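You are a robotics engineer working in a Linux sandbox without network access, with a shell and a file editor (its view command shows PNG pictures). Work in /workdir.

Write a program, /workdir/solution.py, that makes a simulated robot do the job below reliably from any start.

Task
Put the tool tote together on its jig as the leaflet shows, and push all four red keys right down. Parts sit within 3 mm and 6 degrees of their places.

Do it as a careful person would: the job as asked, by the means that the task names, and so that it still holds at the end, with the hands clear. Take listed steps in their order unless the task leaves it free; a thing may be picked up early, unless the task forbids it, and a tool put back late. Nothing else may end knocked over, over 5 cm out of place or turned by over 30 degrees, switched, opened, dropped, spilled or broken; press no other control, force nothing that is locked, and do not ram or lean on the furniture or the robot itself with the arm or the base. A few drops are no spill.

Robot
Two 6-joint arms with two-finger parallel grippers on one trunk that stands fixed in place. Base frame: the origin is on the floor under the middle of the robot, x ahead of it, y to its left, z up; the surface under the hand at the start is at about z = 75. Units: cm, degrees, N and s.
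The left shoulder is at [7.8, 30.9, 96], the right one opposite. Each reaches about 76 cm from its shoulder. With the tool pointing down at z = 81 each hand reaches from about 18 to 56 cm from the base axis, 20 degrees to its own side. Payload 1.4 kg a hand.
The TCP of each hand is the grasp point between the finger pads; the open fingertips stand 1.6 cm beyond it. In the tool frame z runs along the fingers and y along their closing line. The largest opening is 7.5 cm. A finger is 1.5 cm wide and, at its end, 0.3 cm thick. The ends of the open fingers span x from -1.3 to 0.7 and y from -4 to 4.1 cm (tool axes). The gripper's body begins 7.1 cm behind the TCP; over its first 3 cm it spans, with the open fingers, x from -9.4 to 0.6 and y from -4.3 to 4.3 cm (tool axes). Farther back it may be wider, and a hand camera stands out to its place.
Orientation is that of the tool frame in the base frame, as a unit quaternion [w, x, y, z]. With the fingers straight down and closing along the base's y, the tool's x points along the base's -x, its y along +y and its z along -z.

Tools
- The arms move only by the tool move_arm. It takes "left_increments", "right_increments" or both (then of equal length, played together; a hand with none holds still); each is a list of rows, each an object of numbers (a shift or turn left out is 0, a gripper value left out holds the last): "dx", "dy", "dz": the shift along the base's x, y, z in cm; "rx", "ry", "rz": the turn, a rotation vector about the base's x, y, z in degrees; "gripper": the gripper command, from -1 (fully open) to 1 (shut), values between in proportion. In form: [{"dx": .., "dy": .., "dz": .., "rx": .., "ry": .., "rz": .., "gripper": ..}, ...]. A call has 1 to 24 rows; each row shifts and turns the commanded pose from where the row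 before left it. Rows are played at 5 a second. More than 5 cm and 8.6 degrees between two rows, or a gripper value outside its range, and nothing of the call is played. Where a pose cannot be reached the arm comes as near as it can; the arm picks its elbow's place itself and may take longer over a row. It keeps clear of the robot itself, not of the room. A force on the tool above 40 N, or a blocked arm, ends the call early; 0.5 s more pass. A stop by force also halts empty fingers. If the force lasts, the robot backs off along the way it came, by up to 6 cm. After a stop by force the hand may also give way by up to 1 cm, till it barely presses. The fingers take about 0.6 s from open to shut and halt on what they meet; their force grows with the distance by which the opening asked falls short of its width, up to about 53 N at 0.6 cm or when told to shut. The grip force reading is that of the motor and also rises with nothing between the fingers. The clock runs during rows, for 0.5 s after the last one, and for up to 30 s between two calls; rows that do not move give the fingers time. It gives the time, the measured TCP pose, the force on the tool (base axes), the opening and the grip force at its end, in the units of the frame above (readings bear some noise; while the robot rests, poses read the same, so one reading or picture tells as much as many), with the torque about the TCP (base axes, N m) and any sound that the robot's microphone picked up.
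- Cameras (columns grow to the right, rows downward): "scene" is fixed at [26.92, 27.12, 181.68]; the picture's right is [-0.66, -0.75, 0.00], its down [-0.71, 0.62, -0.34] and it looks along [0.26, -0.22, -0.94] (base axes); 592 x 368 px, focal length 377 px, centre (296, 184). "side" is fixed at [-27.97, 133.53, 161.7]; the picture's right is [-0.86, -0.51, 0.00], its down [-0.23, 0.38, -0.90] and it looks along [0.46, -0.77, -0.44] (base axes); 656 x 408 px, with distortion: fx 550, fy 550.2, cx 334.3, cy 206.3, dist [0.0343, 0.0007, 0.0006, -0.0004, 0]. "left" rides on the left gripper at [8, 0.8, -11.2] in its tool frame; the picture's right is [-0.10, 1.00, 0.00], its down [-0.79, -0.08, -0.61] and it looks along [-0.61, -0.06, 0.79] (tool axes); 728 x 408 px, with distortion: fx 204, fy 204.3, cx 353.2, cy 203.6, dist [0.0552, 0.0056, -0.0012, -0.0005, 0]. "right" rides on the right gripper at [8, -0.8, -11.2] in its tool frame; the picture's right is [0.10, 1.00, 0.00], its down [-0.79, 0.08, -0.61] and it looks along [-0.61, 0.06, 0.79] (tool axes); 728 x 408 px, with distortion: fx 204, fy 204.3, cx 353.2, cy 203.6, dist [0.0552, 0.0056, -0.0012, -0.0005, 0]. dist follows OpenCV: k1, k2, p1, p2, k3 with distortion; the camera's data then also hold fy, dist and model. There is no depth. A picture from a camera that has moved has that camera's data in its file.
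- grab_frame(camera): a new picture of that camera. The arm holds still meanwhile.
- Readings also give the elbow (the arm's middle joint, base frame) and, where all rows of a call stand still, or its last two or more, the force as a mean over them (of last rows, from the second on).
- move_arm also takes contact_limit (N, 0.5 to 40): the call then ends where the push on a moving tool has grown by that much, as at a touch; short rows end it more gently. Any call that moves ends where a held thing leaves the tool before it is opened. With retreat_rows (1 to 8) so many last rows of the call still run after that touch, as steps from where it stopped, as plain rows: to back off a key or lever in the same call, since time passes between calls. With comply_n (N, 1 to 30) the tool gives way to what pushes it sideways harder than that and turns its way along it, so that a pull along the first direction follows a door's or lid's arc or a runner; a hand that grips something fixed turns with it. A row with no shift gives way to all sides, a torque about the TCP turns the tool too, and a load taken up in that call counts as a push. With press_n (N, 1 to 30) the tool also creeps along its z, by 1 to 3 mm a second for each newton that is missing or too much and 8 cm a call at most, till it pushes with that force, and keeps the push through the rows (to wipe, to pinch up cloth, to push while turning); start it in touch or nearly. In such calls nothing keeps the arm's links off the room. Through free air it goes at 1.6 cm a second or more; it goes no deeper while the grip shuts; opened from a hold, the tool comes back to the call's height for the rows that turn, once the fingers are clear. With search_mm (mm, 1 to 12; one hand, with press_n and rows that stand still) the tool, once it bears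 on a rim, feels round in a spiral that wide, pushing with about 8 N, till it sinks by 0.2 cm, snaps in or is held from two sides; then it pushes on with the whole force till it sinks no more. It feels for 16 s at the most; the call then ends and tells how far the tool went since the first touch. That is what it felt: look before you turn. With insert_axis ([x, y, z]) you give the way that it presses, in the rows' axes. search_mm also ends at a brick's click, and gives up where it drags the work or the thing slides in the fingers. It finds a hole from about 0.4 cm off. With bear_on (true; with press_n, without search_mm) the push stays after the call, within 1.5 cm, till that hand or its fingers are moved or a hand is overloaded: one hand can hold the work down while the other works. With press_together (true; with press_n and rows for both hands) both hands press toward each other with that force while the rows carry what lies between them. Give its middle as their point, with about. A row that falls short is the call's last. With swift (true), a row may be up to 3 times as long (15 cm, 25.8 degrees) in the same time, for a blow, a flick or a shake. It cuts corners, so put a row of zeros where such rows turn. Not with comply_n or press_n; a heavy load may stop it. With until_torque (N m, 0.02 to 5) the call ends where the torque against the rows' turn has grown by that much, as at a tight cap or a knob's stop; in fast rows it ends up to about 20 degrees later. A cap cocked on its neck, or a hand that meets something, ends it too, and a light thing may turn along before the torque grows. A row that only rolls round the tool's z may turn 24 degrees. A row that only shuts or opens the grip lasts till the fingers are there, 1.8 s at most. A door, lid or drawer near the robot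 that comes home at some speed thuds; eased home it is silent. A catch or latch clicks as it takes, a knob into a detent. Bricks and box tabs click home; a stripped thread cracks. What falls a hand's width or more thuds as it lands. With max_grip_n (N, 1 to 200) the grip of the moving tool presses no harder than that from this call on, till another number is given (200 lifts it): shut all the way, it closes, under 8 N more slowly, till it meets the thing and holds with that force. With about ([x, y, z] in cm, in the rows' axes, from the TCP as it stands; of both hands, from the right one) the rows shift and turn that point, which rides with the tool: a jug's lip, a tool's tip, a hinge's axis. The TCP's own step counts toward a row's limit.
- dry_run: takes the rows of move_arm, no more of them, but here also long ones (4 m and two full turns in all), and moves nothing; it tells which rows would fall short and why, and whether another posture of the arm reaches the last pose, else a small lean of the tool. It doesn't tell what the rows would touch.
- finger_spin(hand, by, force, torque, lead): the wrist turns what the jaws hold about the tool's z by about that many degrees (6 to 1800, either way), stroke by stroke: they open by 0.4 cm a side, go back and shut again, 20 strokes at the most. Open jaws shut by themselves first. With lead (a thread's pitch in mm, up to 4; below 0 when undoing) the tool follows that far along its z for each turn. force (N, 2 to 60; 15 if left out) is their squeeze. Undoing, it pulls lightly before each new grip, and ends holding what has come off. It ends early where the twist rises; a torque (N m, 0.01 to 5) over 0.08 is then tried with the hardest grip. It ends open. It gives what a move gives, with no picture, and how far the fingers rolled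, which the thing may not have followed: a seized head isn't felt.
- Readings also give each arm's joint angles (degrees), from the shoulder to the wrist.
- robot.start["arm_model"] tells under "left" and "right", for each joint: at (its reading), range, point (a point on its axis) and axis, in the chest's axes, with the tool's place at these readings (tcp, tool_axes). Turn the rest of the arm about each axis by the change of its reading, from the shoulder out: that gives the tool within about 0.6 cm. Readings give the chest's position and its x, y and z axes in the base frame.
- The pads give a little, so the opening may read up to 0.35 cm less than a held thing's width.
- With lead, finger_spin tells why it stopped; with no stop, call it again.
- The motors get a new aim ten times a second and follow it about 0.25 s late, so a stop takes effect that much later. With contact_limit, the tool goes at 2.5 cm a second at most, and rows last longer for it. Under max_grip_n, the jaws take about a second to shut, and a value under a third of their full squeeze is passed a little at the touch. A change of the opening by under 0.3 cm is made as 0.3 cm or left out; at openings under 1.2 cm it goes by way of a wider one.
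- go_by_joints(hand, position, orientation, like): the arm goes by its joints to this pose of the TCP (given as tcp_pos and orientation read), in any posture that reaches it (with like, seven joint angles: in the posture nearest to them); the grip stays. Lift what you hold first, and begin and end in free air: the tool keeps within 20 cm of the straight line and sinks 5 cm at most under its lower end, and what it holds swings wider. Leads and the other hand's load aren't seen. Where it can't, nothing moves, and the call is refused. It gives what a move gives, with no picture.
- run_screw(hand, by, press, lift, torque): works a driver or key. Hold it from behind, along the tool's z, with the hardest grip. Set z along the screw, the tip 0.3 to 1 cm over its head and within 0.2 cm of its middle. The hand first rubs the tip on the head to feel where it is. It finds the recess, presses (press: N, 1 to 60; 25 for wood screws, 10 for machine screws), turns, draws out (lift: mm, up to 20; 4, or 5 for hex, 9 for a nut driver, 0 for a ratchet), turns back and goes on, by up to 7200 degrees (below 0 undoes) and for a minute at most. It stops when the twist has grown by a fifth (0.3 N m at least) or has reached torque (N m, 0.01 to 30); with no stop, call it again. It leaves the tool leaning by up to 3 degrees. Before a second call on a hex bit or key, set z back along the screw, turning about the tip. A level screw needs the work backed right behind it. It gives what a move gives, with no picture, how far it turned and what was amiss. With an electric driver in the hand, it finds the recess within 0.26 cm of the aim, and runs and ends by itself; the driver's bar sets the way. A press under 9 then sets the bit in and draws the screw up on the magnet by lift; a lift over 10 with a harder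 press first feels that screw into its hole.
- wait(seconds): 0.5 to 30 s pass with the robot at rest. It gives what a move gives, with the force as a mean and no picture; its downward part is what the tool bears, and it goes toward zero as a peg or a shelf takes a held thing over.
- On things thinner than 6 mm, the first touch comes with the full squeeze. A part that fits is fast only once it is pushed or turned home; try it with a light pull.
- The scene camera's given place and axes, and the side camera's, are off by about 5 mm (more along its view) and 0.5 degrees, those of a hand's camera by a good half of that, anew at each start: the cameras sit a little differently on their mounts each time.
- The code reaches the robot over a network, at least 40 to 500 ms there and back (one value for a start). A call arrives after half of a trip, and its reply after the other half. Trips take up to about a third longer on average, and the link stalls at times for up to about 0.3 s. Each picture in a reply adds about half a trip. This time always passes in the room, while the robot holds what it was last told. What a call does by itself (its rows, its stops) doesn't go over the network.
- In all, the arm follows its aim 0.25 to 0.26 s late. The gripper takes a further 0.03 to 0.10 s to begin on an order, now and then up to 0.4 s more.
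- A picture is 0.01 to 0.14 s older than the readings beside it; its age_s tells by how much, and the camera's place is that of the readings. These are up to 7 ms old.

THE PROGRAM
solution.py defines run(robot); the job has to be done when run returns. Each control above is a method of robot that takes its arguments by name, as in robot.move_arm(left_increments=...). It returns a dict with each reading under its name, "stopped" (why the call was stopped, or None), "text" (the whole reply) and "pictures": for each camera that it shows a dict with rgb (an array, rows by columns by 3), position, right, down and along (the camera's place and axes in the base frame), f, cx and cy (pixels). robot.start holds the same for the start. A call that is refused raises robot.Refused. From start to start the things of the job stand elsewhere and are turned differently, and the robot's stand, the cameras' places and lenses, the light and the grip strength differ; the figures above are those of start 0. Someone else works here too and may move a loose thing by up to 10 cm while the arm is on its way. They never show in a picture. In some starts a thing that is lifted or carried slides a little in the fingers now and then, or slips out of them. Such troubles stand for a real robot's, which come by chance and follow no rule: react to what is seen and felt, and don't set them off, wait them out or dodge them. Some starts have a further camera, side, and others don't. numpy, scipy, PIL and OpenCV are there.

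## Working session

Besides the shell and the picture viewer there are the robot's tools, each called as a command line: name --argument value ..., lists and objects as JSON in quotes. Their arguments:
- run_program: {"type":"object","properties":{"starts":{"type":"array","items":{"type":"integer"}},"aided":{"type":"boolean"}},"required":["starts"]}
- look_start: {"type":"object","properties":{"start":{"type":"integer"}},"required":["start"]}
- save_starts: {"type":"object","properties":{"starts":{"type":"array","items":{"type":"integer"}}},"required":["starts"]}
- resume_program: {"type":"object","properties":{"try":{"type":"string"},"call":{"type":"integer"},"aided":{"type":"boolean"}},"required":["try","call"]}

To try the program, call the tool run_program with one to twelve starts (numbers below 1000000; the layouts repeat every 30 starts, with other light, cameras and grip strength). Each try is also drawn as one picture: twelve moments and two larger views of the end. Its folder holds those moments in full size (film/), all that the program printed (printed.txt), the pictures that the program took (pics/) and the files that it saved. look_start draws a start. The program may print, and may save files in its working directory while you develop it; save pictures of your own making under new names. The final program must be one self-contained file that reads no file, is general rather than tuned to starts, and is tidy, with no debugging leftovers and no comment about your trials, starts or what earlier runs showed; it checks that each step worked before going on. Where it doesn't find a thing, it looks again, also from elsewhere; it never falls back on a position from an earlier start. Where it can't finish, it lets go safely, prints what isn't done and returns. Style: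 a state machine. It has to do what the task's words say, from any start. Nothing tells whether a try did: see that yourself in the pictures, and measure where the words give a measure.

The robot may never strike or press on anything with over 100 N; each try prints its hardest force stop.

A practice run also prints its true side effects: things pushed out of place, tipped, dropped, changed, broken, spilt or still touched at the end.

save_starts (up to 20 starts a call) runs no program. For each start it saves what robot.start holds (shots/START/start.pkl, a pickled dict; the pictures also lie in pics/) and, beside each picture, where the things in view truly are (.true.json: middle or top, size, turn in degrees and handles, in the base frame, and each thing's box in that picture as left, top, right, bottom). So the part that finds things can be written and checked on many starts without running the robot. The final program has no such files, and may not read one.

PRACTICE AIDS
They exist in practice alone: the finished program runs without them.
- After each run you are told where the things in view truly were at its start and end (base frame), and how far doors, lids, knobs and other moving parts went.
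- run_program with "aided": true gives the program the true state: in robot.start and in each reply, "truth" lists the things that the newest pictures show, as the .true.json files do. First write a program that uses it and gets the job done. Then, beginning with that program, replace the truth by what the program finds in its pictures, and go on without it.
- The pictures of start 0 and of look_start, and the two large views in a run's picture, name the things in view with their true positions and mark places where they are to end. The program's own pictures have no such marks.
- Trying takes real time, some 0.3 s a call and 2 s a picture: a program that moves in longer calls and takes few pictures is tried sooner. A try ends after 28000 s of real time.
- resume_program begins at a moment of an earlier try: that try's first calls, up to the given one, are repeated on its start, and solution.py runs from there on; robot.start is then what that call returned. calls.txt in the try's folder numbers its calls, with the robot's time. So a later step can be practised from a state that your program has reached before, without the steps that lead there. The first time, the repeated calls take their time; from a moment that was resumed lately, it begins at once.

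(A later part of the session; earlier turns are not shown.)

```bash
cd /workdir && cat src/30_view.py src/40_arm.py src/45_leaflet.py
```

```text
# ---------------------------------------------------------------- pictures

# Log red over green, log green over blue, and log brightness of each material.
TONES = dict(blue=(-0.10, 0.0, -0.35), pine=(0.10, 0.27, 0.1), cherry=(0.40, 0.37, -0.35),
             red=(0.62, 0.28, -0.45), walnut=(0.20, 0.20, -0.6), white=(0.02, 0.08, 0.5),
             black=(0.0, 0.04, -1.0))
# Range of hue in degrees, and range of saturation.
COLOURS = dict(red=(8, 34, 0.36, 2), cherry=(35, 54, 0.39, 0.9), walnut=(33, 57, 0.12, 0.39),
               pine=(57, 90, 0.15, 0.7))
TO_TONE = np.array([[1, 0, 1 / 3], [-1, 1, 1 / 3], [0, -1, 1 / 3]], np.float32)
TONE_WEIGHTS = np.array([2.0, 2.0, 1.0])


def sample(image, pixels):
    flat = pixels.reshape(-1, 2).astype(np.float32)
    grid = np.resize(flat, (len(flat) // 1024 + 1, 1024, 2))
    values = cv2.remap(image, grid[..., 0], grid[..., 1], cv2.INTER_LINEAR, borderMode=cv2.BORDER_REPLICATE)
    return values.reshape(-1, *image.shape[2:])[:len(flat)].reshape(pixels.shape[:-1] + image.shape[2:])


def cast(solids, origin, rays):
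    """Distance to the first of the (shape, pose) solids on each ray, its index and its normal."""
    reach, which, normals = np.full(len(rays), np.inf), np.full(len(rays), -1), np.zeros((len(rays), 3))
    for i, (shape, frame) in enumerate(solids):
        turn = frame[:3, :3]
        met, faces = shape.cast((origin - frame[:3, 3]) @ turn, rays @ turn)
        nearer = met < reach
        reach[nearer], which[nearer], normals[nearer] = met[nearer], i, faces[nearer] @ turn.T
    return reach, which, normals


class Lens:
    """How a camera at a pose maps points to pixels."""

    def __init__(self, picture):
        self.size = np.array(picture["rgb"].shape[1::-1])
        self.focal = np.array([picture["f"], picture.get("fy", picture["f"])])
        self.centre = np.array([picture["cx"], picture["cy"]]) - 0.5
        self.distortion = picture.get("dist", (0, 0, 0, 0, 0))
        axes = np.array([picture["right"], picture["down"], picture["along"]]).T
        self.pose = pose(Rotation.from_matrix(axes).as_matrix(), picture["position"])

    def distort(self, flat):
        k1, k2, p1, p2, k3 = self.distortion
        a, b = flat[..., 0], flat[..., 1]
        r = a * a + b * b
        gain = 1 + r * (k1 + r * (k2 + r * k3))
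        return np.stack([a * gain + 2 * p1 * a * b + p2 * (r + 2 * a * a),
                         b * gain + 2 * p2 * a * b + p1 * (r + 2 * b * b)], -1)

    def project(self, points, camera=None):
        """Pixels of points; what lies behind the camera falls far outside the picture."""
        local = carry(inverse(self.pose if camera is None else camera), points)
        flat = np.where(local[..., 2:] > 0.5, local[..., :2] / np.maximum(local[..., 2:], 0.5), 9)
        return self.distort(np.clip(flat, -9, 9)) * self.focal + self.centre

    def rays(self, pixels):
        wanted = (pixels - self.centre) / self.focal
        flat = wanted.copy()
        for _ in range(12):
            flat += 0.7 * (wanted - self.distort(flat))
        rays = np.c_[flat, np.ones(len(flat))] @ self.pose[:3, :3].T
        return rays / np.linalg.norm(rays, axis=1, keepdims=True)

    def contains(self, pixels, margin=2):
        return ((pixels > margin) & (pixels < self.size - 1 - margin)).all(-1)

    def grid(self, stride):
        return np.stack(np.meshgrid(*[np.arange(0.0, n, stride) for n in self.size]), -1)


class View(Lens):
    """One picture, and how well the model agrees with it: as a whole, and for each body."""

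    def __init__(self, picture):
        super().__init__(picture)
        self.smooth = cv2.GaussianBlur(picture["rgb"].astype(np.float32) + 12, (0, 0), 0.6)
        self.tone = np.log(self.smooth) @ TO_TONE
        self.tint, self.fit, self.shares = np.zeros(2), 0.0, {}

    def looks_like(self, material):
        first, second = (self.tone[..., k] - self.tint[k] for k in (0, 1))
        hue, saturation = np.arctan2(second, first) / DEG, np.hypot(first, second)
        hue_from, hue_to, palest, deepest = COLOURS[material]
        return (hue > hue_from) & (hue < hue_to) & (saturation > palest) & (saturation < deepest)

    def gradient(self, points, normals):
        """Pixels that each point's image moves along its normal per cm that the point moves."""
        moved = self.project(points + 0.01 * np.eye(3)[:, None]) - self.project(points)
        return 100 * (moved * normals).sum(2).T

    def edges(self, solids, wanted):
        """Visible edge points, about 3 pixels apart: solid, index, place, pixel and normal."""
        found = []
        for i in wanted:
            shape, frame = solids[i]
            points = carry(frame, shape.points)
            pixels = self.project(points)
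            along = 100 * (self.project(carry(frame, shape.points + 0.01 * shape.tangents)) - pixels)
            scale = np.linalg.norm(along, axis=1)
            share = np.minimum(scale * shape.lengths / 3, 1) * self.contains(pixels)
            k = np.flatnonzero(np.diff(np.floor(np.cumsum(share)), prepend=0) > 0)
            found.append((np.full(len(k), i), k, points[k], pixels[k], along[k, ::-1] * (-1, 1) / scale[k, None]))
        found = [np.concatenate(column) for column in zip(*found)]
        sight = found[2] - self.pose[:3, 3]
        far = np.linalg.norm(sight, axis=1)
        clear = cast(solids, self.pose[:3, 3], sight / far[:, None])[0] > far - 0.03
        return [column[clear] for column in found]

    def expected_step(self, solids, pixels, normals):
        """The model's change of tone across each edge; whether it knows both sides, and
        1 or -1 where the edge leads off or onto the black hand."""
        both = np.vstack([pixels - 1.2 * normals, pixels + 1.2 * normals])
        _, which, faces = cast(solids, self.pose[:3, 3], self.rays(both))
        tones = np.array([TONES[shape.material] for shape, _ in solids])[which]
        black = ((which >= 0) & (tones[:, 2] == TONES["black"][2])).reshape(2, -1)
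        tones[:, 2] += 0.45 * (faces[:, 2] - 1)
        tones, known = tones.reshape(2, -1, 3), (which >= 0).reshape(2, -1).all(0)
        return (tones[1] - tones[0]) * TONE_WEIGHTS, known, black[0] * 1 - black[1]

    def find_edges(self, solids, pixels, normals, reach, blind):
        """Offsets and strengths of the three likeliest real edges along each normal."""
        per_pixel = 1 if reach > 6 else 2
        offsets = np.arange(-(reach + 1) * per_pixel, (reach + 1) * per_pixel + 1) / per_pixel
        line = pixels[:, None] + offsets[:, None] * normals[:, None]
        aside = 1.5 * normals[:, None, ::-1] * (1, -1)
        profile = sum(sample(self.smooth, line + k * aside) for k in (-1, 0, 1)) / 3
        inner, span = slice(per_pixel, -per_pixel), 2 * per_pixel
        level = cv2.GaussianBlur(profile, (0, 1), 3 * per_pixel)[:, inner]
        step = (profile[:, span:] - profile[:, :-span]) / level @ TO_TONE * TONE_WEIGHTS
        expected, known, lighter = self.expected_step(solids, pixels, normals)
        hue = np.linalg.norm(expected[:, :2], axis=1)
        agreeing = np.maximum(np.einsum("nsk,nk->ns", step[..., :2], expected[:, :2] / (hue[:, None] + 1e-6)), 0)
        coloured = np.minimum(np.hypot(agreeing, step[..., 2]), 2.5 * agreeing)
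        shaded = np.where(np.abs(expected[:, 2:]) > 0.25, step[..., 2] * np.sign(expected[:, 2:]), np.abs(step[..., 2]))
        shaded = np.maximum(shaded - 0.5 * np.linalg.norm(step[..., :2], axis=2), 0)
        score = np.where(known[:, None], np.where(hue[:, None] > 0.15, coloured, shaded), np.linalg.norm(step, axis=2))
        score = np.where(lighter[:, None], np.maximum(step[..., 2] * lighter[:, None], 0), score)
        score *= (sample(blind, line[:, inner]) < 0.01) | (sample(blind, pixels) > 1.5)[:, None]
        a, b, c = score[:, :-2], score[:, 1:-1], score[:, 2:]
        peak = (b > a) & (b >= c) & (b > 0.05) & (a > 0) & (c > 0)
        places = offsets[inner][1:-1] + peak * 0.5 * (a - c) / np.minimum(a - 2 * b + c, -1e-9) / per_pixel
        best = np.argsort(-b * peak, axis=1)[:, :3]
        plain = ~known | (hue > 0.15) | (np.abs(expected[:, 2]) > 0.25)
        return np.take_along_axis(places, best, 1), np.take_along_axis(b * peak, best, 1), plain

    def blind_spot(self, solids):
        """2 where the given solids cover the picture, 1 in a rim around that, else 0."""
        cover = np.zeros(self.size[::-1], np.uint8)
        for shape, frame in solids:
            for points in shape.corners:
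                pairs = (points[:, None] + points).reshape(-1, 3) / 2
                pixels = self.project(carry(frame, pairs))
                pixels = pixels[(np.abs(pixels) < 2000).all(1)]
                if len(pixels) > 2:
                    cv2.fillConvexPoly(cover, cv2.convexHull(pixels.round().astype(np.int32)), 1)
        kernel = np.ones((5, 5), np.uint8)
        return (cv2.dilate(cover, kernel) + cv2.erode(cover, kernel)).astype(np.float32)


# ---------------------------------------------------------------- one arm

OPEN = 7.5
JOINT_AXES = "zyyyxz"
FRICTION_LAG = np.array([0.12, 0.22, 0.22, 0.2, 0.2, 0.2]) * DEG
STIFFNESS = np.array([80, 80, 80, 10, 10, 10]) * 100.0
LIMIT_MARGIN = 4 * DEG
LEAST_BEND = 15 * DEG


class Setback(Exception):
    """A step did not go as planned."""


def eased(count):
    shares = np.arange(1, count + 1) / count
    return shares * shares * (3 - 2 * shares)


def rows_for(frames, pace):
    """Rows needed for a path, at about so many cm (and twice as many degrees) a row."""
    steps = np.array([apart(b, a) for a, b in zip(frames, frames[1:])])
    effort = np.maximum(np.linalg.norm(steps[:, :3], axis=1), np.linalg.norm(steps[:, 3:], axis=1) / DEG / 2)
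    return int(effort.max() * len(steps) / pace) + 1


class Arm:
    """Kinematics, the errors of the readings as far as they are known, and motion."""

    # Base, fingers and camera mount; then per joint its offset, sag, play and passing error.
    DOUBT = np.r_[spread((1.5, 1.5, 0.8), 1.2), spread(0.3, 1.5), spread(0.3, 0.35),
                  np.repeat((1.0, 0.6, 0.08, 0.1), 6) * DEG]

    def __init__(self, robot, name, base, first):
        self.robot, self.name, self.base = robot, name, base
        self.block = np.arange(first, first + len(self.DOUBT))
        self.sign = 1 if name == "left" else -1
        self.held, self.width = None, 0.0
        self.fingers, self.errors = np.eye(4), np.zeros((4, 6))
        self.side, self.bias = np.zeros(6), np.zeros(6)
        self.travelled, self.tint = 0.0, np.zeros(2)
        self.measure_links(robot.start)
        self.take(robot.start)
        self.aim = self.angles.copy()
        self.lens = Lens(robot.start["pictures"][name])
        self.mount = inverse(self.reading) @ self.lens.pose

    def read_pose(self, reply):
        turn = Rotation.from_quat(reply[self.name + "_orientation"], scalar_first=True)
        return pose(turn.as_matrix(), reply[self.name + "_tcp_pos"])

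    def measure_links(self, start):
        model, used = start["arm_model"][self.name], [0, 1, 3, 4, 5, 6]
        points = np.array(model["point"])[used] + start["chest position"]
        axes, tool = np.array(model["axis"])[used], self.read_pose(start)
        along = np.linalg.lstsq(np.c_[axes[4], -axes[5]], points[5] - points[4], rcond=None)[0]
        wrist = points[5] + along[1] * axes[5]
        self.wrist = carry(inverse(tool), wrist[None])[0]
        lengths = np.linalg.norm(np.diff([*points[1:4], wrist], axis=0), axis=1)
        self.links = np.array([points[0], (np.hypot(*(points[1] - points[0])[:2]), 0, (points[1] - points[0])[2]),
                               *np.outer(lengths, Z), (0, 0, 0)])
        angles = self.solve(tool)
        senses = np.sign((self.joint_lines(angles)[1] * axes).sum(1))
        room = (np.array(model["range"])[used] - np.array(model["at"])[used, None]) * DEG
        self.lowest, self.highest = np.sort(angles[:, None] + senses[:, None] * room).T
        self.lowest, self.highest = self.lowest + LIMIT_MARGIN, self.highest - LIMIT_MARGIN
        self.lowest[2] = LEAST_BEND

    def chain(self, angles):
        frames = [np.eye(4)]
        for k, (link, axis) in enumerate(zip(self.links, JOINT_AXES)):
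            frames.append(frames[-1] @ shift(link) @ spin(axis, angles[..., k]))
        return np.stack(frames[1:], -3)

    def flange(self, angles):
        return self.chain(angles)[..., 5, :, :] @ shift(-self.wrist)

    def joint_lines(self, angles):
        frames = self.chain(angles)
        axes = [frames[..., k, :3, "xyz".index(axis)] for k, axis in enumerate(JOINT_AXES)]
        return frames[..., :3, 3], np.stack(axes, -2)

    def solve(self, tool):
        """Joint angles for tool poses in the base frame; out of reach the elbow is straight."""
        turn = tool[..., :3, :3]
        wrist = tool[..., :3, 3] + turn @ self.wrist - self.links[0]
        upper, fore, hand = self.links[2:5, 2]
        swing = np.arctan2(wrist[..., 1], wrist[..., 0])
        turn = spin("z", -swing)[..., :3, :3] @ turn
        pitch = np.pi - np.arctan2(turn[..., 0, 2], -turn[..., 2, 2])
        rest = spin("y", -pitch)[..., :3, :3] @ turn
        out = np.hypot(wrist[..., 0], wrist[..., 1]) - hand * np.sin(pitch) - self.links[1, 0]
        up = wrist[..., 2] - hand * np.cos(pitch) - self.links[1, 2]
        bend = np.arccos(np.clip((out ** 2 + up ** 2 - upper ** 2 - fore ** 2) / (2 * upper * fore), -1, 1))
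        lift = np.arctan2(out, up) - np.arctan2(fore * np.sin(bend), upper + fore * np.cos(bend))
        return np.stack([swing, lift, bend, pitch - lift - bend, np.arctan2(-rest[..., 1, 2], rest[..., 2, 2]),
                         np.arctan2(-rest[..., 0, 1], rest[..., 0, 0])], -1)

    def error_terms(self, angles, side):
        """What each kind of joint error is multiplied by in this posture."""
        points, axes = self.joint_lines(angles)
        masses = np.concatenate([points[..., 2:5, :], carry(self.flange(angles), np.array([[-3, 0, -9]]))], -2)
        weights = np.array([1.0, 0.9, 0.5, 0.8]) * (np.arange(6)[:, None] < np.array([2, 3, 4, 6]))
        levers = (weights[..., None] * (masses[..., None, :, :] - points[..., None, :])).sum(-2)
        load = (np.cross(Z, levers) * axes).sum(-1) / (1, 50, 50, 10, 10, 10)
        return np.stack(np.broadcast_arrays(1.0, load, -side, 1.0), -2)

    def error(self, angles, side):
        return (self.error_terms(angles, side) * self.errors).sum(-2)

    def place(self, angles):
        """Where the fingers truly are at these readings."""
        return self.base @ self.flange(angles + self.error(angles, self.side)) @ self.fingers

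    def angles_for(self, tool):
        true = self.solve(inverse(self.base) @ tool @ inverse(self.fingers))
        return true - self.error(true - self.error(true, self.side), self.side)

    def room(self, angles):
        """How far the tightest joint stays inside its limits, in degrees."""
        return np.minimum(angles - self.lowest, self.highest - angles).min(-1) / DEG

    def refresh(self):
        self.pose = self.place(self.angles)

    @property
    def camera(self):
        return self.pose @ self.mount

    def link(self, size, camera=False):
        """How the fingers, or the camera, move with each of the unknowns."""
        points, axes = self.joint_lines(self.angles + self.error(self.angles, self.side))
        joints = adjoint(self.base) @ np.c_[np.cross(points, axes), axes].T
        out = np.zeros((6, size))
        out[:, self.block] = np.hstack([np.eye(6), adjoint(self.pose), adjoint(self.camera) * camera,
                                        *(joints * term for term in self.error_terms(self.angles, self.side))])
        return out

    def correct(self, step):
        step = step[self.block].reshape(-1, 6)
        self.base = twist(step[0]) @ self.base
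        self.fingers, self.mount = self.fingers @ twist(step[1]), self.mount @ twist(step[2])
        self.errors = self.errors + step[3:]
        self.refresh()

    def take(self, reply):
        self.reading = self.read_pose(reply)
        self.angles = self.solve(self.reading)
        self.opening = reply[self.name + "_width"]
        self.force = np.array(reply[self.name + "_force"])
        self.refresh()

    def play(self, rows):
        """Returns why not all the rows were played, if so."""
        for first in range(0, len(rows), 24):
            reply = self.robot.move_arm(**{self.name + "_increments": rows[first:first + 24]})
            self.take(reply)
            if reply["stopped"] or "out of reach" in reply["text"]:
                self.aim = self.angles.copy()
                return reply["stopped"] or "out of reach"
        return None

    def give(self, angles, force, spot):
        """How far the soft joints give when the hand exerts a force at a spot in the tool's frame."""
        points, axes = self.joint_lines(angles)
        levers = carry(self.flange(angles), np.array([spot])) - points
        return np.cross(axes, levers) @ (force @ self.base[:3, :3]) / STIFFNESS

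    def rows(self, aims, most=(4.8, 8.4)):
        """The rows that take the command through joint angles, none longer than so many cm and degrees."""
        frames, rows = self.flange(np.vstack([self.aim, aims])), []
        for start, end in zip(frames, frames[1:]):
            step = apart(end, start) / spread(1, 1)
            count = int((np.linalg.norm(step.reshape(2, 3), axis=1) / most).max()) + 1
            rows += [dict(zip(("dx", "dy", "dz", "rx", "ry", "rz"), (step / count).tolist())) for _ in range(count)]
        return rows

    def follow(self, path, touching=False, opening=None, lead=0.0):
        """Runs through joint angles, one a row, making up for the friction and play of the joints."""
        sides, side = [], self.side
        for step in np.diff([self.angles, *path], axis=0):
            side = np.clip(side + step / (0.12 * DEG), -1, 1)
            sides.append(side)
        if self.held:
            middle = carry(self.held.local, self.held.shape.outline).mean(0)
            lead = lead + self.give(path, KINDS[self.held.name].weight * Z, middle)
        aims = path + lead + self.bias + FRICTION_LAG * sides + self.errors[2] * (sides - self.side)
        rows = self.rows(aims)
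        if opening is not None:
            rows[0]["gripper"] = 1 - 2 * opening / OPEN
        self.travelled += np.abs(aims[-1] - self.aim).max()
        self.aim, self.side = aims[-1], side
        reason = self.play(rows)
        if reason and (self.held or "left the tool" not in reason):
            raise Setback(f"the {self.name} arm was stopped: {reason}")
        if reason:
            self.follow(path[np.abs(path - self.angles).sum(1).argmin():], touching, opening)
        elif not touching:
            lag = (aims - lead)[-1] - self.angles - FRICTION_LAG * self.side
            self.bias = self.bias + 0.6 * np.clip(lag - self.bias, -DEG, DEG)

    def sweep(self, path, pace=2.6, opening=None):
        """Runs smoothly along evenly spaced joint angles."""
        steps = eased(rows_for(self.flange(path), pace)) * (len(path) - 1)
        self.follow(np.transpose([np.interp(steps, range(len(path)), joint) for joint in path.T]), opening=opening)

    def slide(self, goal, pace=1.2, touching=False):
        """Moves the fingers along a straight line."""
        count = rows_for([self.pose, goal], pace)
        path = self.angles_for(between(self.pose, goal, eased(count)))
        if self.room(path[-1]) < -3:
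            raise Setback(f"the {self.name} arm cannot reach that far")
        self.follow(path, touching)

    def miss(self, goal, spot=(0, 0, 0)):
        """How far a spot in the tool's frame is from where the goal would put it, and the turn left."""
        return apart(goal @ shift(spot), self.pose @ shift(spot))

    def settle(self, goal, shifts, turns=0.6, spot=(0, 0, 0), tries=5):
        """Corrects the pose until it is within the tolerances; returns whether it is."""
        for _ in range(tries):
            if (np.abs(self.miss(goal, spot)) < spread(shifts, turns)).all():
                return True
            self.slide(goal)
        return (np.abs(self.miss(goal, spot)) < spread(shifts, turns)).all()

    def parked(self):
        return np.array([45 * self.sign, 0, 78, 92, 0, 25 * self.sign]) * DEG

    def grip(self, opening):
        self.play([{"gripper": 1 - 2 * opening / OPEN}])


# ---------------------------------------------------------------- what the leaflet asks for

CONTACT = shift(0.15, 0, 1.0)
SAME, HALF_TURN, QUARTER_TURN = np.eye(4), spin("z", np.pi), spin("z", np.pi / 2)
OVERTURN = spin("x", np.pi)


def centre_of(part):
    return part.pose @ shift((part.shape.low + part.shape.high) / 2)


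def hold_at(spot, heading, lean, roll=0):
    """The tool whose pads meet at a spot."""
    return tool_at(spot, heading, lean, roll) @ inverse(CONTACT)


def lying(height, axis="x", angle=0):
    return shift(0, 0, height) @ spin(axis, angle * DEG)


def holds_from_above(rest, spots, headings, leans=(0, 15, 30), skews=((0, 0),)):
    """Holds on a part that lies on the board, with the fingertips just clear of the board.

    A skew turns the fingers off the part's axes: about the vertical, and to the side."""
    return tuple(inverse(rest) @ shift(*spot, 0.2 + 0.6 * (np.cos(lean * DEG) + abs(np.sin(lean * DEG))) + 0.022 * abs(tilt))
                 @ spin("z", (heading + turn) * DEG) @ spin("x", tilt * DEG) @ hold_at((0, 0, 0), 0, lean)
                 for turn, tilt in skews for spot in spots for lean in leans for heading in headings)


def gripped_axis(hold):
    return np.abs(hold[:3, 1]).argmax()


def squared(hold):
    """The hold once the pads have centred and squared the part between them."""
    pads, axis = hold @ CONTACT, gripped_axis(hold)
    turn = Rotation.align_vectors(np.eye(3)[axis] * np.sign(pads[axis, 1]), pads[:3, 1])[0].as_matrix()
    return pose(turn @ pads[:3, :3], pads[:3, 3] * (np.arange(3) != axis)) @ inverse(CONTACT)


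class Kind(NamedTuple):
    """Weight, the turns that leave such a part the same, the ways in which it can lie on the board
    with the likeliest first, and holds that serve to move it about."""
    weight: float
    turns: tuple
    rests: tuple
    lifts: tuple = ()


KEY_FLAT, KEY_ON_EDGE = lying(0.7, "x", 90), lying(1.1, "y", 90)
ANY_LEAN, TURNED = (0, 15, 30, 45, -12), ((0, 0), (20, 0), (-20, 0))
SKEWED = TURNED + tuple(itertools.product((0, 20, -20), (14, -14)))
KINDS = dict(
    end=Kind(1.2, (SAME,), (lying(0.7, "x", 90), lying(0.7, "x", -90), SAME)),
    side=Kind(0.5, (SAME,), (lying(0.5, "x", 90), lying(0.5, "x", -90), SAME)),
    divider=Kind(0.2, (SAME, HALF_TURN), (lying(0.4, "x", 90), SAME)),
    handle=Kind(0.6, (SAME, HALF_TURN, OVERTURN, OVERTURN @ HALF_TURN), (lying(0.8), lying(1.1, "x", 90)),
                holds_from_above(lying(0.8), [(0, 0), (-4, 0), (-8, 0)], (0, 180))
                + holds_from_above(lying(0.4, "x", 90), [(0, 0), (-4, 0)], (0, 180))),
    key=Kind(0.05, (SAME, HALF_TURN), (KEY_FLAT, KEY_ON_EDGE),
             holds_from_above(KEY_FLAT, [(0, -1.3)], (90, -90), ANY_LEAN)
             + holds_from_above(lying(0.4, "y", 90), [(1.3, 0)], (0, 180), ANY_LEAN)
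             + holds_from_above(KEY_FLAT, [(0, 0)], (0, 180), ANY_LEAN, TURNED)
             + holds_from_above(KEY_ON_EDGE, [(0, 0)], (90, -90), ANY_LEAN)
             + holds_from_above(KEY_FLAT, [(0, -2.1), (0, 1.2)], (90, -90), ANY_LEAN, SKEWED)))

HANDLE_END_HOLDS = [inverse(QUARTER_TURN) @ hold_at((0, 13.8, 0.1), -90, lean) for lean in (35, 28, 42, 20, 13)]


class Fit(NamedTuple):
    """How far short of its place a part is once its hosts guide it, how far it can then be off its line,
    and how loosely it sits in the end."""
    entry: float
    play: float
    slack: np.ndarray


FITS = dict(end=Fit(4.2, 0.7, spread((0.05, 0.15, 0.01), (0.4, 0.1, 1.0))),
            key=Fit(1.8, 0.6, spread((0.04, 0.08, 0.3), (1.5, 0.5, 1.0))),
            side=Fit(7.3, 0.38, spread((0.06, 0.1, 0.12), (0.5, 0.8, 0.3))),
            divider=Fit(4.2, 0.45, spread((0.08, 0.08, 0.12), (0.8, 0.5, 0.8))),
            handle=Fit(24.5, 1.0, spread((0.06, 0.2, 0.04), (0.2, 1.0, 0.3))))


class Slot:
    """The place of one part in the tote: which hand fits it, by what way and with which holds,
    and the spots of the parts already there that take it."""

    def __init__(self, label, kind, sign, goal, way, tools, hosts):
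        self.label, self.kind, self.sign, self.nominal, self.hosts = label, kind, sign, goal, hosts
        self.offsets = np.array(way, float)
        self.holds = [inverse(goal) @ tool for tool in tools]
        self.part, self.setbacks, self.relays = None, 0, 0

    @property
    def goal(self):
        """Where the part belongs, given where its hosts truly are."""
        spots = np.array([spot for _, spot in self.hosts], float)
        moves = np.array([carry(host.part.pose @ inverse(host.nominal), spot[None])[0] - spot
                          for (host, _), spot in zip(self.hosts, spots)])
        span = spots[-1] - spots[0]
        turn = np.cross(span, moves[-1] - moves[0]) / (span @ span + 1e-9)
        step = np.r_[moves.mean(0) * (1, 1, self.kind in ("key", "handle")), turn * (self.kind == "handle", 0, 1)]
        return shift(spots.mean(0)) @ twist(step) @ shift(-spots.mean(0)) @ self.nominal

    @property
    def way(self):
        return shift(self.offsets) @ self.goal

    @property
    def inward(self):
        return -np.sign(self.offsets[-2]) * np.eye(3)[np.abs(self.offsets[-2]).argmax()]

    def short_by(self, part):
        """How far a part still has to slide in."""
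        return (self.goal - part.pose)[:3, 3] @ self.inward

    def astray(self, part):
        """Above 1 if a part is farther off the line into its place than it could be in there."""
        offset = apart(self.goal, part.pose)
        return max(np.abs(offset[:3] * (self.inward == 0)).max() / FITS[self.kind].play, np.linalg.norm(offset[3:]) / (12 * DEG))

    def is_near(self, part):
        return self.astray(part) < 4 and -1 < self.short_by(part) < FITS[self.kind].entry + 5

    def has_taken(self, part):
        return self.astray(part) < 1 and -1 < self.short_by(part) < FITS[self.kind].entry + 0.25

    def is_met(self):
        """Whether the part sits in its place."""
        offset = apart(self.goal @ inverse(self.part.pose) @ centre_of(self.part), centre_of(self.part))
        return offset[:3] @ self.inward < 0.22 and np.linalg.norm(offset[:3]) < 0.6 and np.linalg.norm(offset[3:]) < 6 * DEG


def leaflet():
    """The slots in the order of the leaflet; sign is 1 for the left hand and -1 for the right."""
    names = {1: "left", -1: "right"}
    bottom = Slot("bottom", "bottom", 1, SAME, [], [], [])

    def end(s):
        return Slot(f"{names[s]} end", "end", s, shift(0, s * END_Y, 0) @ (SAME if s > 0 else HALF_TURN),
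                    [(0, 5.6 * s, 2.4), (0, 5.4 * s, 0), (0, 0, 0)],
                    [hold_at((-0.8, s * END_Y, 9), 0, lean) for lean in (35, 45, 25)], [(bottom, (0, 14 * s, 3))])

    def key(s, host, level):
        return Slot(f"{names[s]} key of the {host.label}", "key", s, shift(0, s * KEY_Y, level - KEY_NECK),
                    [(0, 0.4 * s, 4.2), (0, 0, 0)],
                    [hold_at((0, s * (KEY_Y + 0.3), level + 1.3), -90 * s, lean, 180) for lean in (45, 40, 50)],
                    [(host, (0, s * KEY_Y, level))])

    def side(name, s, y, leans):
        return Slot(f"{name} side", "side", -1, shift(s * SIDE_X, 0, FLOOR) @ spin("z", -s * np.pi / 2),
                    [(0, 0, 9.2), (0, 0, 4), (0, 0, 0)], [hold_at((s * SIDE_X, y, FLOOR + 3.7), 90, lean) for lean in leans],
                    [(host, (s * SIDE_X, 10.5 * host.sign, 10)) for host in ends])

    def divider(s):
        return Slot(f"{names[s]} divider", "divider", 1, shift(0, s * DIVIDER_Y, FLOOR), [(0, 0, 6), (0, 0, 0)],
                    [hold_at((x, s * DIVIDER_Y, FLOOR + z), 0, lean)
                     for x, z, lean in ((0, 3.6, 40), (0, 3.6, 48), (-1.2, 3.9, 55), (-2, 4.0, 55))],
                    [(host, (0.98 * host.nominal[0, 3], s * DIVIDER_Y, 8.8)) for host in sides])

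    ends = [end(1), end(-1)]
    sides = [side("far", 1, 0, (60, 58)), side("near", -1, -1, (32, 40, 50))]
    handle = Slot("handle", "handle", 1, shift(0, 0, HANDLE_Z) @ QUARTER_TURN, [(0, 28.6, 0), (0, 12, 0)],
                  [hold_at((0, 1.2, HANDLE_Z + 0.2), -90, lean) for lean in (30, 22, 38)],
                  [(host, (0, END_Y * host.sign, HANDLE_Z)) for host in ends])
    return [bottom, *ends, key(1, bottom, FLOOR), key(-1, bottom, FLOOR), *sides, divider(-1), divider(1),
            handle, key(1, handle, HANDLE_Z + 0.8), key(-1, handle, HANDLE_Z + 0.8)]
```

```bash
cd /workdir && cat src/50_world.py src/55_finder.py
```

```text
# ---------------------------------------------------------------- what is known about the scene

# Pixels by which a whole straight edge may seem to lie off its place.
LINE_ERROR = 0.3
# Below this share of agreeing edges a picture is not believed.
POOR_FIT = 0.3


def climb(score, start, doubt, rounds=5, count=240):
    """The best-scoring pose near the start, by drawing ever narrower samples."""
    random, middle = np.random.default_rng(0), np.zeros(6)
    for _ in range(rounds):
        trials = random.multivariate_normal(middle, doubt, count)
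        best = trials[np.argsort(-score(start @ twist(trials)))[:count // 12]]
        middle, doubt = best.mean(0), 0.8 * np.cov(best.T) + 0.1 * doubt
    return start @ twist(middle)


def tone_agreement(view, points, tones, cameras):
    """Correlation of the points' own tones with the picture, for each pose of the camera."""
    seen = sample(view.tone, view.project(points, cameras)) * TONE_WEIGHTS
    seen, tones = seen - seen.mean(-2, keepdims=True), (tones - tones.mean(0)) * TONE_WEIGHTS
    return (seen * tones).sum((-1, -2)) / (np.linalg.norm(seen, axis=(-1, -2)) * np.linalg.norm(tones) + 1e-9)


class Body:
    """A thing with a pose: fixed, lying loose, or riding in the hand that holds it."""

    def __init__(self, name, shape, place=None):
        self.name, self.shape, self.known = name, shape, place is not None
        self.local = place if self.known else np.eye(4)
        self.holder = self.block = self.slot = None

    @property
    def pose(self):
        return self.holder.pose @ self.local if self.holder else self.local

    @property
    def solid(self):
        return self.shape, self.pose


class World:
    """The bodies and the arms, with one covariance over all that is unknown about them."""

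    def __init__(self, fixed, parts):
        self.fixed, self.parts, self.arms = fixed, parts, []
        self.finger, self.palm, self.wrist, self.limb = finger_shape(), palm_shape(), wrist_shape(), limb_shape()
        self.table = Shape([box(-23, 19, -50, 50, -3, -BOARD_THICKNESS)], "pine", 50)
        for k, part in enumerate(parts):
            part.block = np.arange(6 * k, 6 * k + 6)
        self.cov = np.diag(np.r_[np.tile(spread(0.01, 0.05), len(parts)), Arm.DOUBT, Arm.DOUBT] ** 2)

    @property
    def bodies(self):
        return self.fixed + [part for part in self.parts if part.known]

    def find_jig(self, view):
        """The pose of the robot's base frame from a fixed camera, and how well the jig matches there."""
        solids = [body.solid for body in self.bodies] + [(self.table, np.eye(4))]
        above = np.array(list(itertools.product(np.arange(-22.3, 19, 1.5), np.arange(-49.3, 50, 1.5), [30])))
        reach, which, _ = cast(solids, above, np.tile(-Z, (len(above), 1)))
        points, tones = above - np.outer(reach, Z), np.array([TONES[shape.material] for shape, _ in solids])[which]

        def score(jigs):
            return np.concatenate([tone_agreement(view, points, tones, inverse(batch) @ view.pose)
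                                   for batch in np.array_split(jigs, len(jigs) // 200 + 1)])

        guesses = np.array([shift(x, y, TABLE_HEIGHT + BOARD_THICKNESS) @ spin("z", angle * DEG) for x, y, angle
                            in itertools.product(range(34, 70, 3), range(-27, 28, 3), range(-24, 25, 8))])
        jig = climb(score, guesses[score(guesses).argmax()], np.diag(spread((2, 2, 0), (0, 0, 4)) ** 2))
        return inverse(jig), score(jig[None])[0]

    def link(self, body):
        out = body.holder.link(len(self.cov)) if body.holder else np.zeros((6, len(self.cov)))
        if body.block is not None:
            out[:, body.block] = adjoint(body.pose)
        return out

    def loosen(self, parts, sigmas, frame=None):
        """Allows for an unseen motion of the parts, all as one, in the axes of a frame."""
        frame = shift(parts[0].pose[:3, 3]) if frame is None else frame
        effect = np.zeros((len(self.cov), 6))
        for part in parts:
            effect[part.block] = adjoint(inverse(part.pose) @ frame) * sigmas
        self.cov = self.cov + effect @ effect.T

    def assume(self, part, place, sigmas, frame=None, holder=None):
        """Forgets what was known of a part and starts from a new guess."""
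        part.holder, part.known = holder, True
        part.local = inverse(holder.pose) @ place if holder else place
        self.cov = self.cov.copy()
        self.cov[part.block], self.cov[:, part.block] = 0, 0
        self.loosen([part], sigmas, frame)

    def relabel(self, part, turn):
        """Describes a part by a turn that leaves it the same."""
        change = np.eye(len(self.cov))
        change[np.ix_(part.block, part.block)] = adjoint(inverse(turn))
        part.local, self.cov = part.local @ turn, change @ self.cov @ change.T

    def doubt(self, part):
        """Standard deviations of a part's pose, in its own axes."""
        link = adjoint(inverse(part.pose)) @ self.link(part)
        return np.sqrt(np.diag(link @ self.cov @ link.T))

    def age(self, arm):
        """An arm's passing errors change as it moves."""
        keep = np.exp(-arm.travelled / (15 * DEG)) * 0.9 if arm.travelled else 1
        block, arm.travelled = arm.block[-6:], 0.0
        scale = np.ones(len(self.cov))
        scale[block] = keep
        self.cov = self.cov * scale * scale[:, None]
        self.cov[block, block] += (1 - keep ** 2) * (0.15 * DEG) ** 2
        arm.errors = arm.errors * np.array([1, 1, 1, keep])[:, None]
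        arm.refresh()

    def save(self):
        return self.cov, [dict(vars(thing)) for thing in self.parts + self.arms]

    def restore(self, saved):
        self.cov = saved[0]
        for thing, state in zip(self.parts + self.arms, saved[1]):
            vars(thing).update(state)

    def correct(self, step):
        for arm in self.arms:
            arm.correct(step)
        for part in self.parts:
            part.local = part.local @ twist(step[part.block])

    def hand_solids(self, arm, tool=None, opening=None):
        tool, half = arm.pose if tool is None else tool, shift(0, (opening or arm.opening) / 2, 0)
        return [(self.finger, tool @ half), (self.finger, tool @ np.diag([1, -1, 1, 1]) @ half), (self.palm, tool)]

    def other(self, arm):
        return self.arms[arm is self.arms[0]]

    def arm_solids(self, arm, tool=None):
        """The whole of an arm, roughly, as it stands in the way of the other one."""
        tool = arm.pose if tool is None else tool
        limbs = arm.base @ arm.chain(arm.angles_for(tool))[1:3]
        return self.hand_solids(arm, tool) + [(self.wrist, tool)] + [(self.limb, limb) for limb in limbs]

    def solids(self, arm):
        return [body.solid for body in self.bodies] + self.hand_solids(arm) + self.arm_solids(self.other(arm))

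    def absorb(self, arm, view, fingers=False):
        """Moves the estimate until the model's edges lie on the picture's, and notes the share that do."""
        bodies, size = self.bodies, len(self.cov)
        camera = arm.link(size, camera=True)
        links = np.array([self.link(body) for body in bodies] + [arm.link(size)] * 2) - camera
        doubts = links @ self.cov @ links.transpose(0, 2, 1)
        moved, view.pose = np.zeros(size), arm.camera
        blind = view.blind_spot(self.hand_solids(arm)[2 * fingers:])
        blind = np.maximum(blind, np.minimum(view.blind_spot(self.arm_solids(self.other(arm))[:2]), 1))
        for scale in (8, 4, 2, 1.2, 0.7):
            solids = self.solids(arm)
            which, index, points, pixels, normals = view.edges(solids, range(len(bodies) + 2 * fingers))
            local = np.array([solids[i][0].points[k] for i, k in zip(which, index)])
            lines = np.unique([(i, solids[i][0].lines[k]) for i, k in zip(which, index)], axis=0, return_inverse=True)[1]
            gradient = view.gradient(points, normals)
            slopes = np.c_[gradient, np.cross(points, gradient)]
            doubt = np.sqrt(np.einsum("ni,nij,nj->n", slopes, doubts[which], slopes))
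            if scale > 1.2 and (doubt > scale / 2).sum() < 10:
                continue
            width = np.clip(1.5 * doubt, min(scale, 1), scale)
            offsets, strengths, plain = view.find_edges(solids, pixels, normals, int(3 * scale + 1), blind)
            trust = np.minimum(strengths / 0.35, 1) * np.sqrt(strengths / (strengths[:, :1] + 1e-6))
            for _ in range(4):
                frames = np.array([frame for _, frame in self.solids(arm)])[which]
                now = view.project(carry(frames, local[:, None])[:, 0])
                gaps = offsets - ((now - pixels) * normals).sum(1)[:, None]
                weights = trust / (1 + (gaps / width[:, None]) ** 2) ** 2
                pick = np.arange(len(gaps)), weights.argmax(1)
                gap, weight = gaps[pick], weights[pick] / (1.5 * width) ** 2
                weight /= 1 + LINE_ERROR ** 2 * np.bincount(lines, weight)[lines]
                information, pull = np.zeros((size, size)), np.zeros(size)
                for i in np.unique(which):
                    own = which == i
                    weighted = slopes[own].T * weight[own]
                    information += links[i].T @ (weighted @ slopes[own]) @ links[i]
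                    pull += links[i].T @ (weighted @ gap[own])
                system = np.eye(size) + self.cov @ information
                step = np.linalg.solve(system, self.cov @ pull - moved)
                self.correct(step)
                moved, view.pose = moved + step, arm.camera
        self.cov = np.linalg.solve(system, self.cov)
        self.cov = (self.cov + self.cov.T) / 2
        agrees = (np.abs(gap) < 1) & (strengths[pick] > 0.1)
        votes = plain * np.minimum(6 / np.bincount(lines)[lines], 1)
        view.fit = agrees[plain].mean()
        view.shares = {body: np.average(agrees, weights=votes * (which == i))
                       for i, body in enumerate(bodies) if votes[which == i].sum() > 8}

    def align(self, arm, view):
        """Brings a camera that is far off near enough for its edges to be matched."""
        view.pose = arm.camera
        solids = self.solids(arm) + [(self.table, np.eye(4))]
        rays = view.rays(view.grid(9).reshape(-1, 2))
        reach, which, _ = cast(solids, view.pose[:3, 3], rays)
        tones = np.array([TONES[shape.material] for shape, _ in solids])[which]
        use = (which >= 0) & (tones[:, 2] > TONES["black"][2])
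        points = view.pose[:3, 3] + rays[use] * reach[use, None]
        link = adjoint(inverse(view.pose)) @ arm.link(len(self.cov), camera=True)
        doubt = link @ self.cov @ link.T
        found = climb(lambda cameras: tone_agreement(view, points, tones[use], cameras), view.pose,
                      doubt + np.diag(spread(0.3, 1) ** 2), rounds=7)
        step = apart(inverse(view.pose) @ found, np.eye(4))
        self.correct(self.cov @ link.T @ np.linalg.solve(doubt, step))

    def look(self, arm, fingers=False):
        """Takes a picture with the arm's camera and learns from it."""
        self.age(arm)
        view = View(arm.robot.grab_frame(camera=arm.name)["pictures"][arm.name])
        before = self.save()
        if fingers:
            self.align(arm, view)
        self.absorb(arm, view, fingers)
        if view.fit < POOR_FIT and not fingers:
            self.restore(before)
            self.cov = self.cov + np.diag(np.isin(np.arange(len(self.cov)), arm.block[-6:]) * DEG ** 2)
            self.align(arm, view)
            self.absorb(arm, view)
        if view.fit < POOR_FIT:
            self.restore(before)
            view.pose, view.shares = arm.camera, {}
        self.balance(arm, view)
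        return view

    def recapture(self, arm, view, part, sigmas, frame):
        """Where a part's edges agree badly, tries whether it has moved by more than was allowed for."""
        before, shares = self.save(), view.shares
        if shares.get(part, 1) > 0.65:
            return False
        pixels = view.project(carry(part.pose, part.shape.outline))
        self.loosen([part], sigmas, frame)
        self.absorb(arm, view)
        moves = np.linalg.norm(view.project(carry(part.pose, part.shape.outline)) - pixels, axis=1)
        if view.shares.get(part, 0) > max(shares[part] + 0.17, 0.45) and moves.max() > 1.5:
            return True
        self.restore(before)
        view.pose, view.shares = arm.camera, shares
        return False

    def balance(self, arm, view):
        """Takes the camera's colour cast from the blue of the board."""
        pixels = view.grid(16).reshape(-1, 2)
        on_board = cast(self.solids(arm), view.pose[:3, 3], view.rays(pixels))[1] == 0
        if on_board.sum() > 60:
            arm.tint = np.median(sample(view.tone, pixels[on_board]), axis=0)[:2] - TONES["blue"][:2]
        view.tint = arm.tint

    def presence(self, arm, view, part):
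        """The share of the part's pixels that have its colour, or None if too little of it shows."""
        outline = view.project(carry(part.pose, part.shape.outline))
        low, high = np.clip([outline.min(0), outline.max(0)], 3, view.size - 4)
        pixels = np.stack(np.meshgrid(*np.linspace(low, high, 45).T), -1).reshape(-1, 2)
        which = cast(self.solids(arm), view.pose[:3, 3], view.rays(pixels))[1].reshape(45, 45)
        inner = cv2.erode((which == self.bodies.index(part)).astype(np.uint8), np.ones((3, 3))).ravel() > 0
        if inner.mean() * np.prod(high - low) < 40:
            return None
        return sample(view.looks_like(part.shape.material).astype(np.float32), pixels[inner]).mean()

    def gaps(self, points, ignore=(), enough=3.0, more=()):
        """The gap from each point to the bodies that no hand holds, and to further solids."""
        flat = points.reshape(-1, 3)
        gaps = np.full(len(flat), float(enough))
        for shape, frame in [body.solid for body in self.bodies if not body.holder and body not in ignore] + [*more]:
            hull = carry(frame, np.array(list(itertools.product(*zip(shape.low, shape.high)))))
            near = np.flatnonzero(flat[:, 2] < hull[:, 2].max() + enough)
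            near = near[((flat[near] > hull.min(0) - enough) & (flat[near] < hull.max(0) + enough)).all(1)]
            if len(near):
                gaps[near] = np.minimum(gaps[near], shape.distance(carry(inverse(frame), flat[near])))
        return gaps.reshape(points.shape[:-1])


def unrest(frame, shape):
    """How far a part may be from a guess that has it lying level, in its own axes: more so at the board's rim."""
    points = carry(frame, shape.outline)
    overhangs = (np.abs(points[:, :2] - BOARD_MIDDLE) > BOARD_REACH).any()
    upward, lengthwise = frame[2, :3] ** 2, np.eye(3)[(shape.high - shape.low).argmax()]
    tilts = np.where(lengthwise, 15, 5) if overhangs else 1
    return spread(1.5 * (1 - upward) + (0.3 if overhangs else 0.05) * upward, tilts * (1 - upward) + 8 * upward)


class Finder:
    """Looks in one picture for a part whose place is not known, by its colour and its silhouette."""

    def __init__(self, world, arm, view, part):
        self.world, self.view, self.shape, self.name = world, view, part.shape, part.name
        self.eye, self.solids = view.pose[:3, 3], world.solids(arm)
        self.alike = view.looks_like(part.shape.material).astype(np.uint8)
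        self.explained = view.blind_spot([solid for solid in self.solids if solid[0].material == self.shape.material]) > 0
        self.explained |= view.blind_spot(world.hand_solids(arm)) > 1
        self.probes = part.shape.outline[::len(part.shape.outline) // 70 + 1]
        self.depth = self.off_colour = None

    def on_level(self, rays, height):
        return self.eye + rays * ((height - self.eye[2]) / np.minimum(rays[:, 2:], -1e-3))

    def patches(self, near):
        """Pixels of each unexplained patch of the right colour over the work area, the likeliest first."""
        mask = cv2.morphologyEx(self.alike * ~self.explained, cv2.MORPH_OPEN, np.ones((3, 3)))
        labels, found = cv2.connectedComponents(mask)[1], []
        for label in np.flatnonzero(np.bincount(labels.ravel())[1:] > 30) + 1:
            pixels = np.argwhere(labels == label)[:, ::-1].astype(float)
            spots = self.on_level(self.view.rays(pixels), 1.0)
            rim = (-0.5, -0.5) if self.shape.material == "pine" else (4, 12)
            inside = (np.abs(spots[:, :2] - BOARD_MIDDLE) < BOARD_REACH + rim).all(1)
            inside &= np.linalg.norm(spots - self.eye, axis=1) < 45
            distance = 0 if near is None else np.linalg.norm(spots[:, :2] - near[:2], axis=1).min()
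            if inside.sum() > 30 and distance < 2:
                found.append((inside.sum() / (0.3 + distance), pixels[inside]))
        return [pixels for _, pixels in sorted(found, key=lambda entry: -entry[0])[:4]]

    def score(self, rays, frames):
        """The share of the rays that each pose covers, less what it puts where the part cannot be."""
        origins = np.repeat(carry(inverse(frames), self.eye[None]), len(rays), axis=1)
        directions = rays @ frames[:, :3, :3]
        covered = np.isfinite(self.shape.cast(origins.reshape(-1, 3), directions.reshape(-1, 3))[0])
        points = carry(frames, self.probes)
        pixels = self.view.project(points)
        shows = sample(self.depth, pixels / 4) > np.linalg.norm(points - self.eye, axis=-1) - 0.4
        wrong = np.where(shows & self.view.contains(pixels), sample(self.off_colour, pixels), 0.1)
        sunk = np.minimum(-self.world.gaps(points, enough=0), 0.5)
        return covered.reshape(len(frames), -1).mean(1) - 2 * wrong.mean(1) - 4 * sunk.mean(1)

    def overlaps(self, patch, frames):
        """What each pose's silhouette shares with the patch, over what the two cover together."""
        extent = np.vstack([patch, self.view.project(carry(frames, self.probes)).reshape(-1, 2)])
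        low, high = np.clip([extent.min(0) - 2, extent.max(0) + 2], 0, self.view.size - 1).astype(int)
        stride = int(np.sqrt(np.prod(high - low) / 8000)) + 1
        pixels = np.mgrid[low[0]:high[0] + 1:stride, low[1]:high[1] + 1:stride].reshape(2, -1).T
        pixels = pixels[~self.explained[pixels[:, 1], pixels[:, 0]]]
        rays, alike = self.view.rays(pixels.astype(float)), self.alike[pixels[:, 1], pixels[:, 0]] > 0
        own = alike & (cKDTree(patch).query(pixels, distance_upper_bound=2)[0] < 2)
        depth = cast(self.solids, self.eye, rays)[0]
        hits = np.array([cast([(self.shape, frame)], self.eye, rays)[0] < depth + 0.2 for frame in frames])
        return (hits & alike).sum(1) / np.maximum((hits | own).sum(1), 1)

    def stretch(self, patch, start, sigmas):
        """Adjusts a pose until its silhouette reaches as far as the patch does, in every direction."""
        def flatten(points):
            local = carry(inverse(self.view.pose), points)
            return local[:, :2] / np.maximum(local[:, 2:], 1e-3) * self.view.focal

        def misfit(step):
            beyond = (flatten(carry(start @ twist(step * sigmas), points)) @ directions).max(0) - reach.max(0) - 0.5
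            return np.r_[np.where(cut_off, np.minimum(beyond, 0), beyond), step]

        points, flat = np.vstack(self.shape.corners), flatten(self.eye + self.view.rays(patch))
        angles = np.arange(24) * 15 * DEG
        directions = np.linalg.inv(np.linalg.cholesky(np.cov(flat.T) + np.eye(2))).T @ [np.cos(angles), np.sin(angles)]
        directions /= np.linalg.norm(directions, axis=0)
        reach = flat @ directions
        tips = patch[reach.argmax(0)]
        cut_off = ~self.view.contains(tips, 3) | (sample(self.depth, tips / 4) < np.linalg.norm(start[:3, 3] - self.eye) - 4)
        return start @ twist(least_squares(misfit, np.zeros(6), loss="soft_l1", max_nfev=25).x * sigmas)

    def guesses(self, patch):
        """Poses that could account for a patch, each with a bonus for being likely."""
        middle = (self.shape.low + self.shape.high) / 2
        size = np.linalg.norm(self.shape.high - middle)
        headings = spin("z", np.linspace(0, 2 * np.pi, int(9 * size), endpoint=False))
        all_rays = self.view.rays(patch)
        rays = all_rays[::len(patch) // 160 + 1]
        sigmas = spread((0.3, 0.3, 0.01), (0.1, 0.1, 20 / size))
        for k, rest in enumerate(KINDS[self.name].rests):
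            spots = self.on_level(all_rays, carry(rest, middle[None])[0, 2])
            spots = spots[np.unique(np.floor(spots[:, :2] / (0.4 + size / 25)), axis=0, return_index=True)[1]]
            centred = pose(rest[:3, :3]) @ shift(-middle)
            frames = (shift(spots[::len(spots) // 70 + 1])[:, None] @ headings).reshape(-1, 4, 4)
            scores = np.concatenate([self.score(rays[::3], batch @ centred)
                                     for batch in np.array_split(frames, len(frames) // 1500 + 1)])
            first = frames[scores.argmax()]
            second = frames[(scores - (frames[:, :3, 0] @ first[:3, 0] > 0.7)).argmax()]
            for start in (first, second):
                found = climb(lambda trials: self.score(rays, trials @ centred), start, np.diag(sigmas ** 2), 3, 120)
                yield found @ centred, 0.03 * (k == 0)
                yield self.stretch(patch, found @ centred, unrest(found @ centred, self.shape)), 0.03 * (k == 0)
        if self.name == "key":
            yield from ((shift(RACK[0], RACK[1] + y, 3 - KEY_NECK), 0.05) for y in POCKETS)

    def candidates(self, near=None):
        """Up to three different poses that fit the likeliest patch, each with its merit."""
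        for patch in self.patches(near):
            if self.depth is None:
                grid = self.view.grid(4)
                depth = cast(self.solids, self.eye, self.view.rays(grid.reshape(-1, 2)))[0].reshape(grid.shape[:2])
                self.depth = cv2.erode(np.minimum(depth, 999).astype(np.float32), np.ones((2, 2)))
                self.off_colour = np.clip(cv2.distanceTransform(1 - self.alike, cv2.DIST_L2, 3) / 3 - 0.25, 0, 1)
            frames, bonuses = map(np.array, zip(*self.guesses(patch)))
            merits, found = self.overlaps(patch, frames) + bonuses, []
            for k in np.argsort(-merits):
                alike = [frames[k] @ turn for turn in KINDS[self.name].turns]
                if merits[k] > max(0.35, merits.max() - 0.15) and all(
                        np.abs(apart(frame, other) / spread(0.6, 15)).max() > 1 for frame in alike for other, _ in found):
                    found.append((frames[k], merits[k]))
            if found:
                return found[:3]
        return []
```

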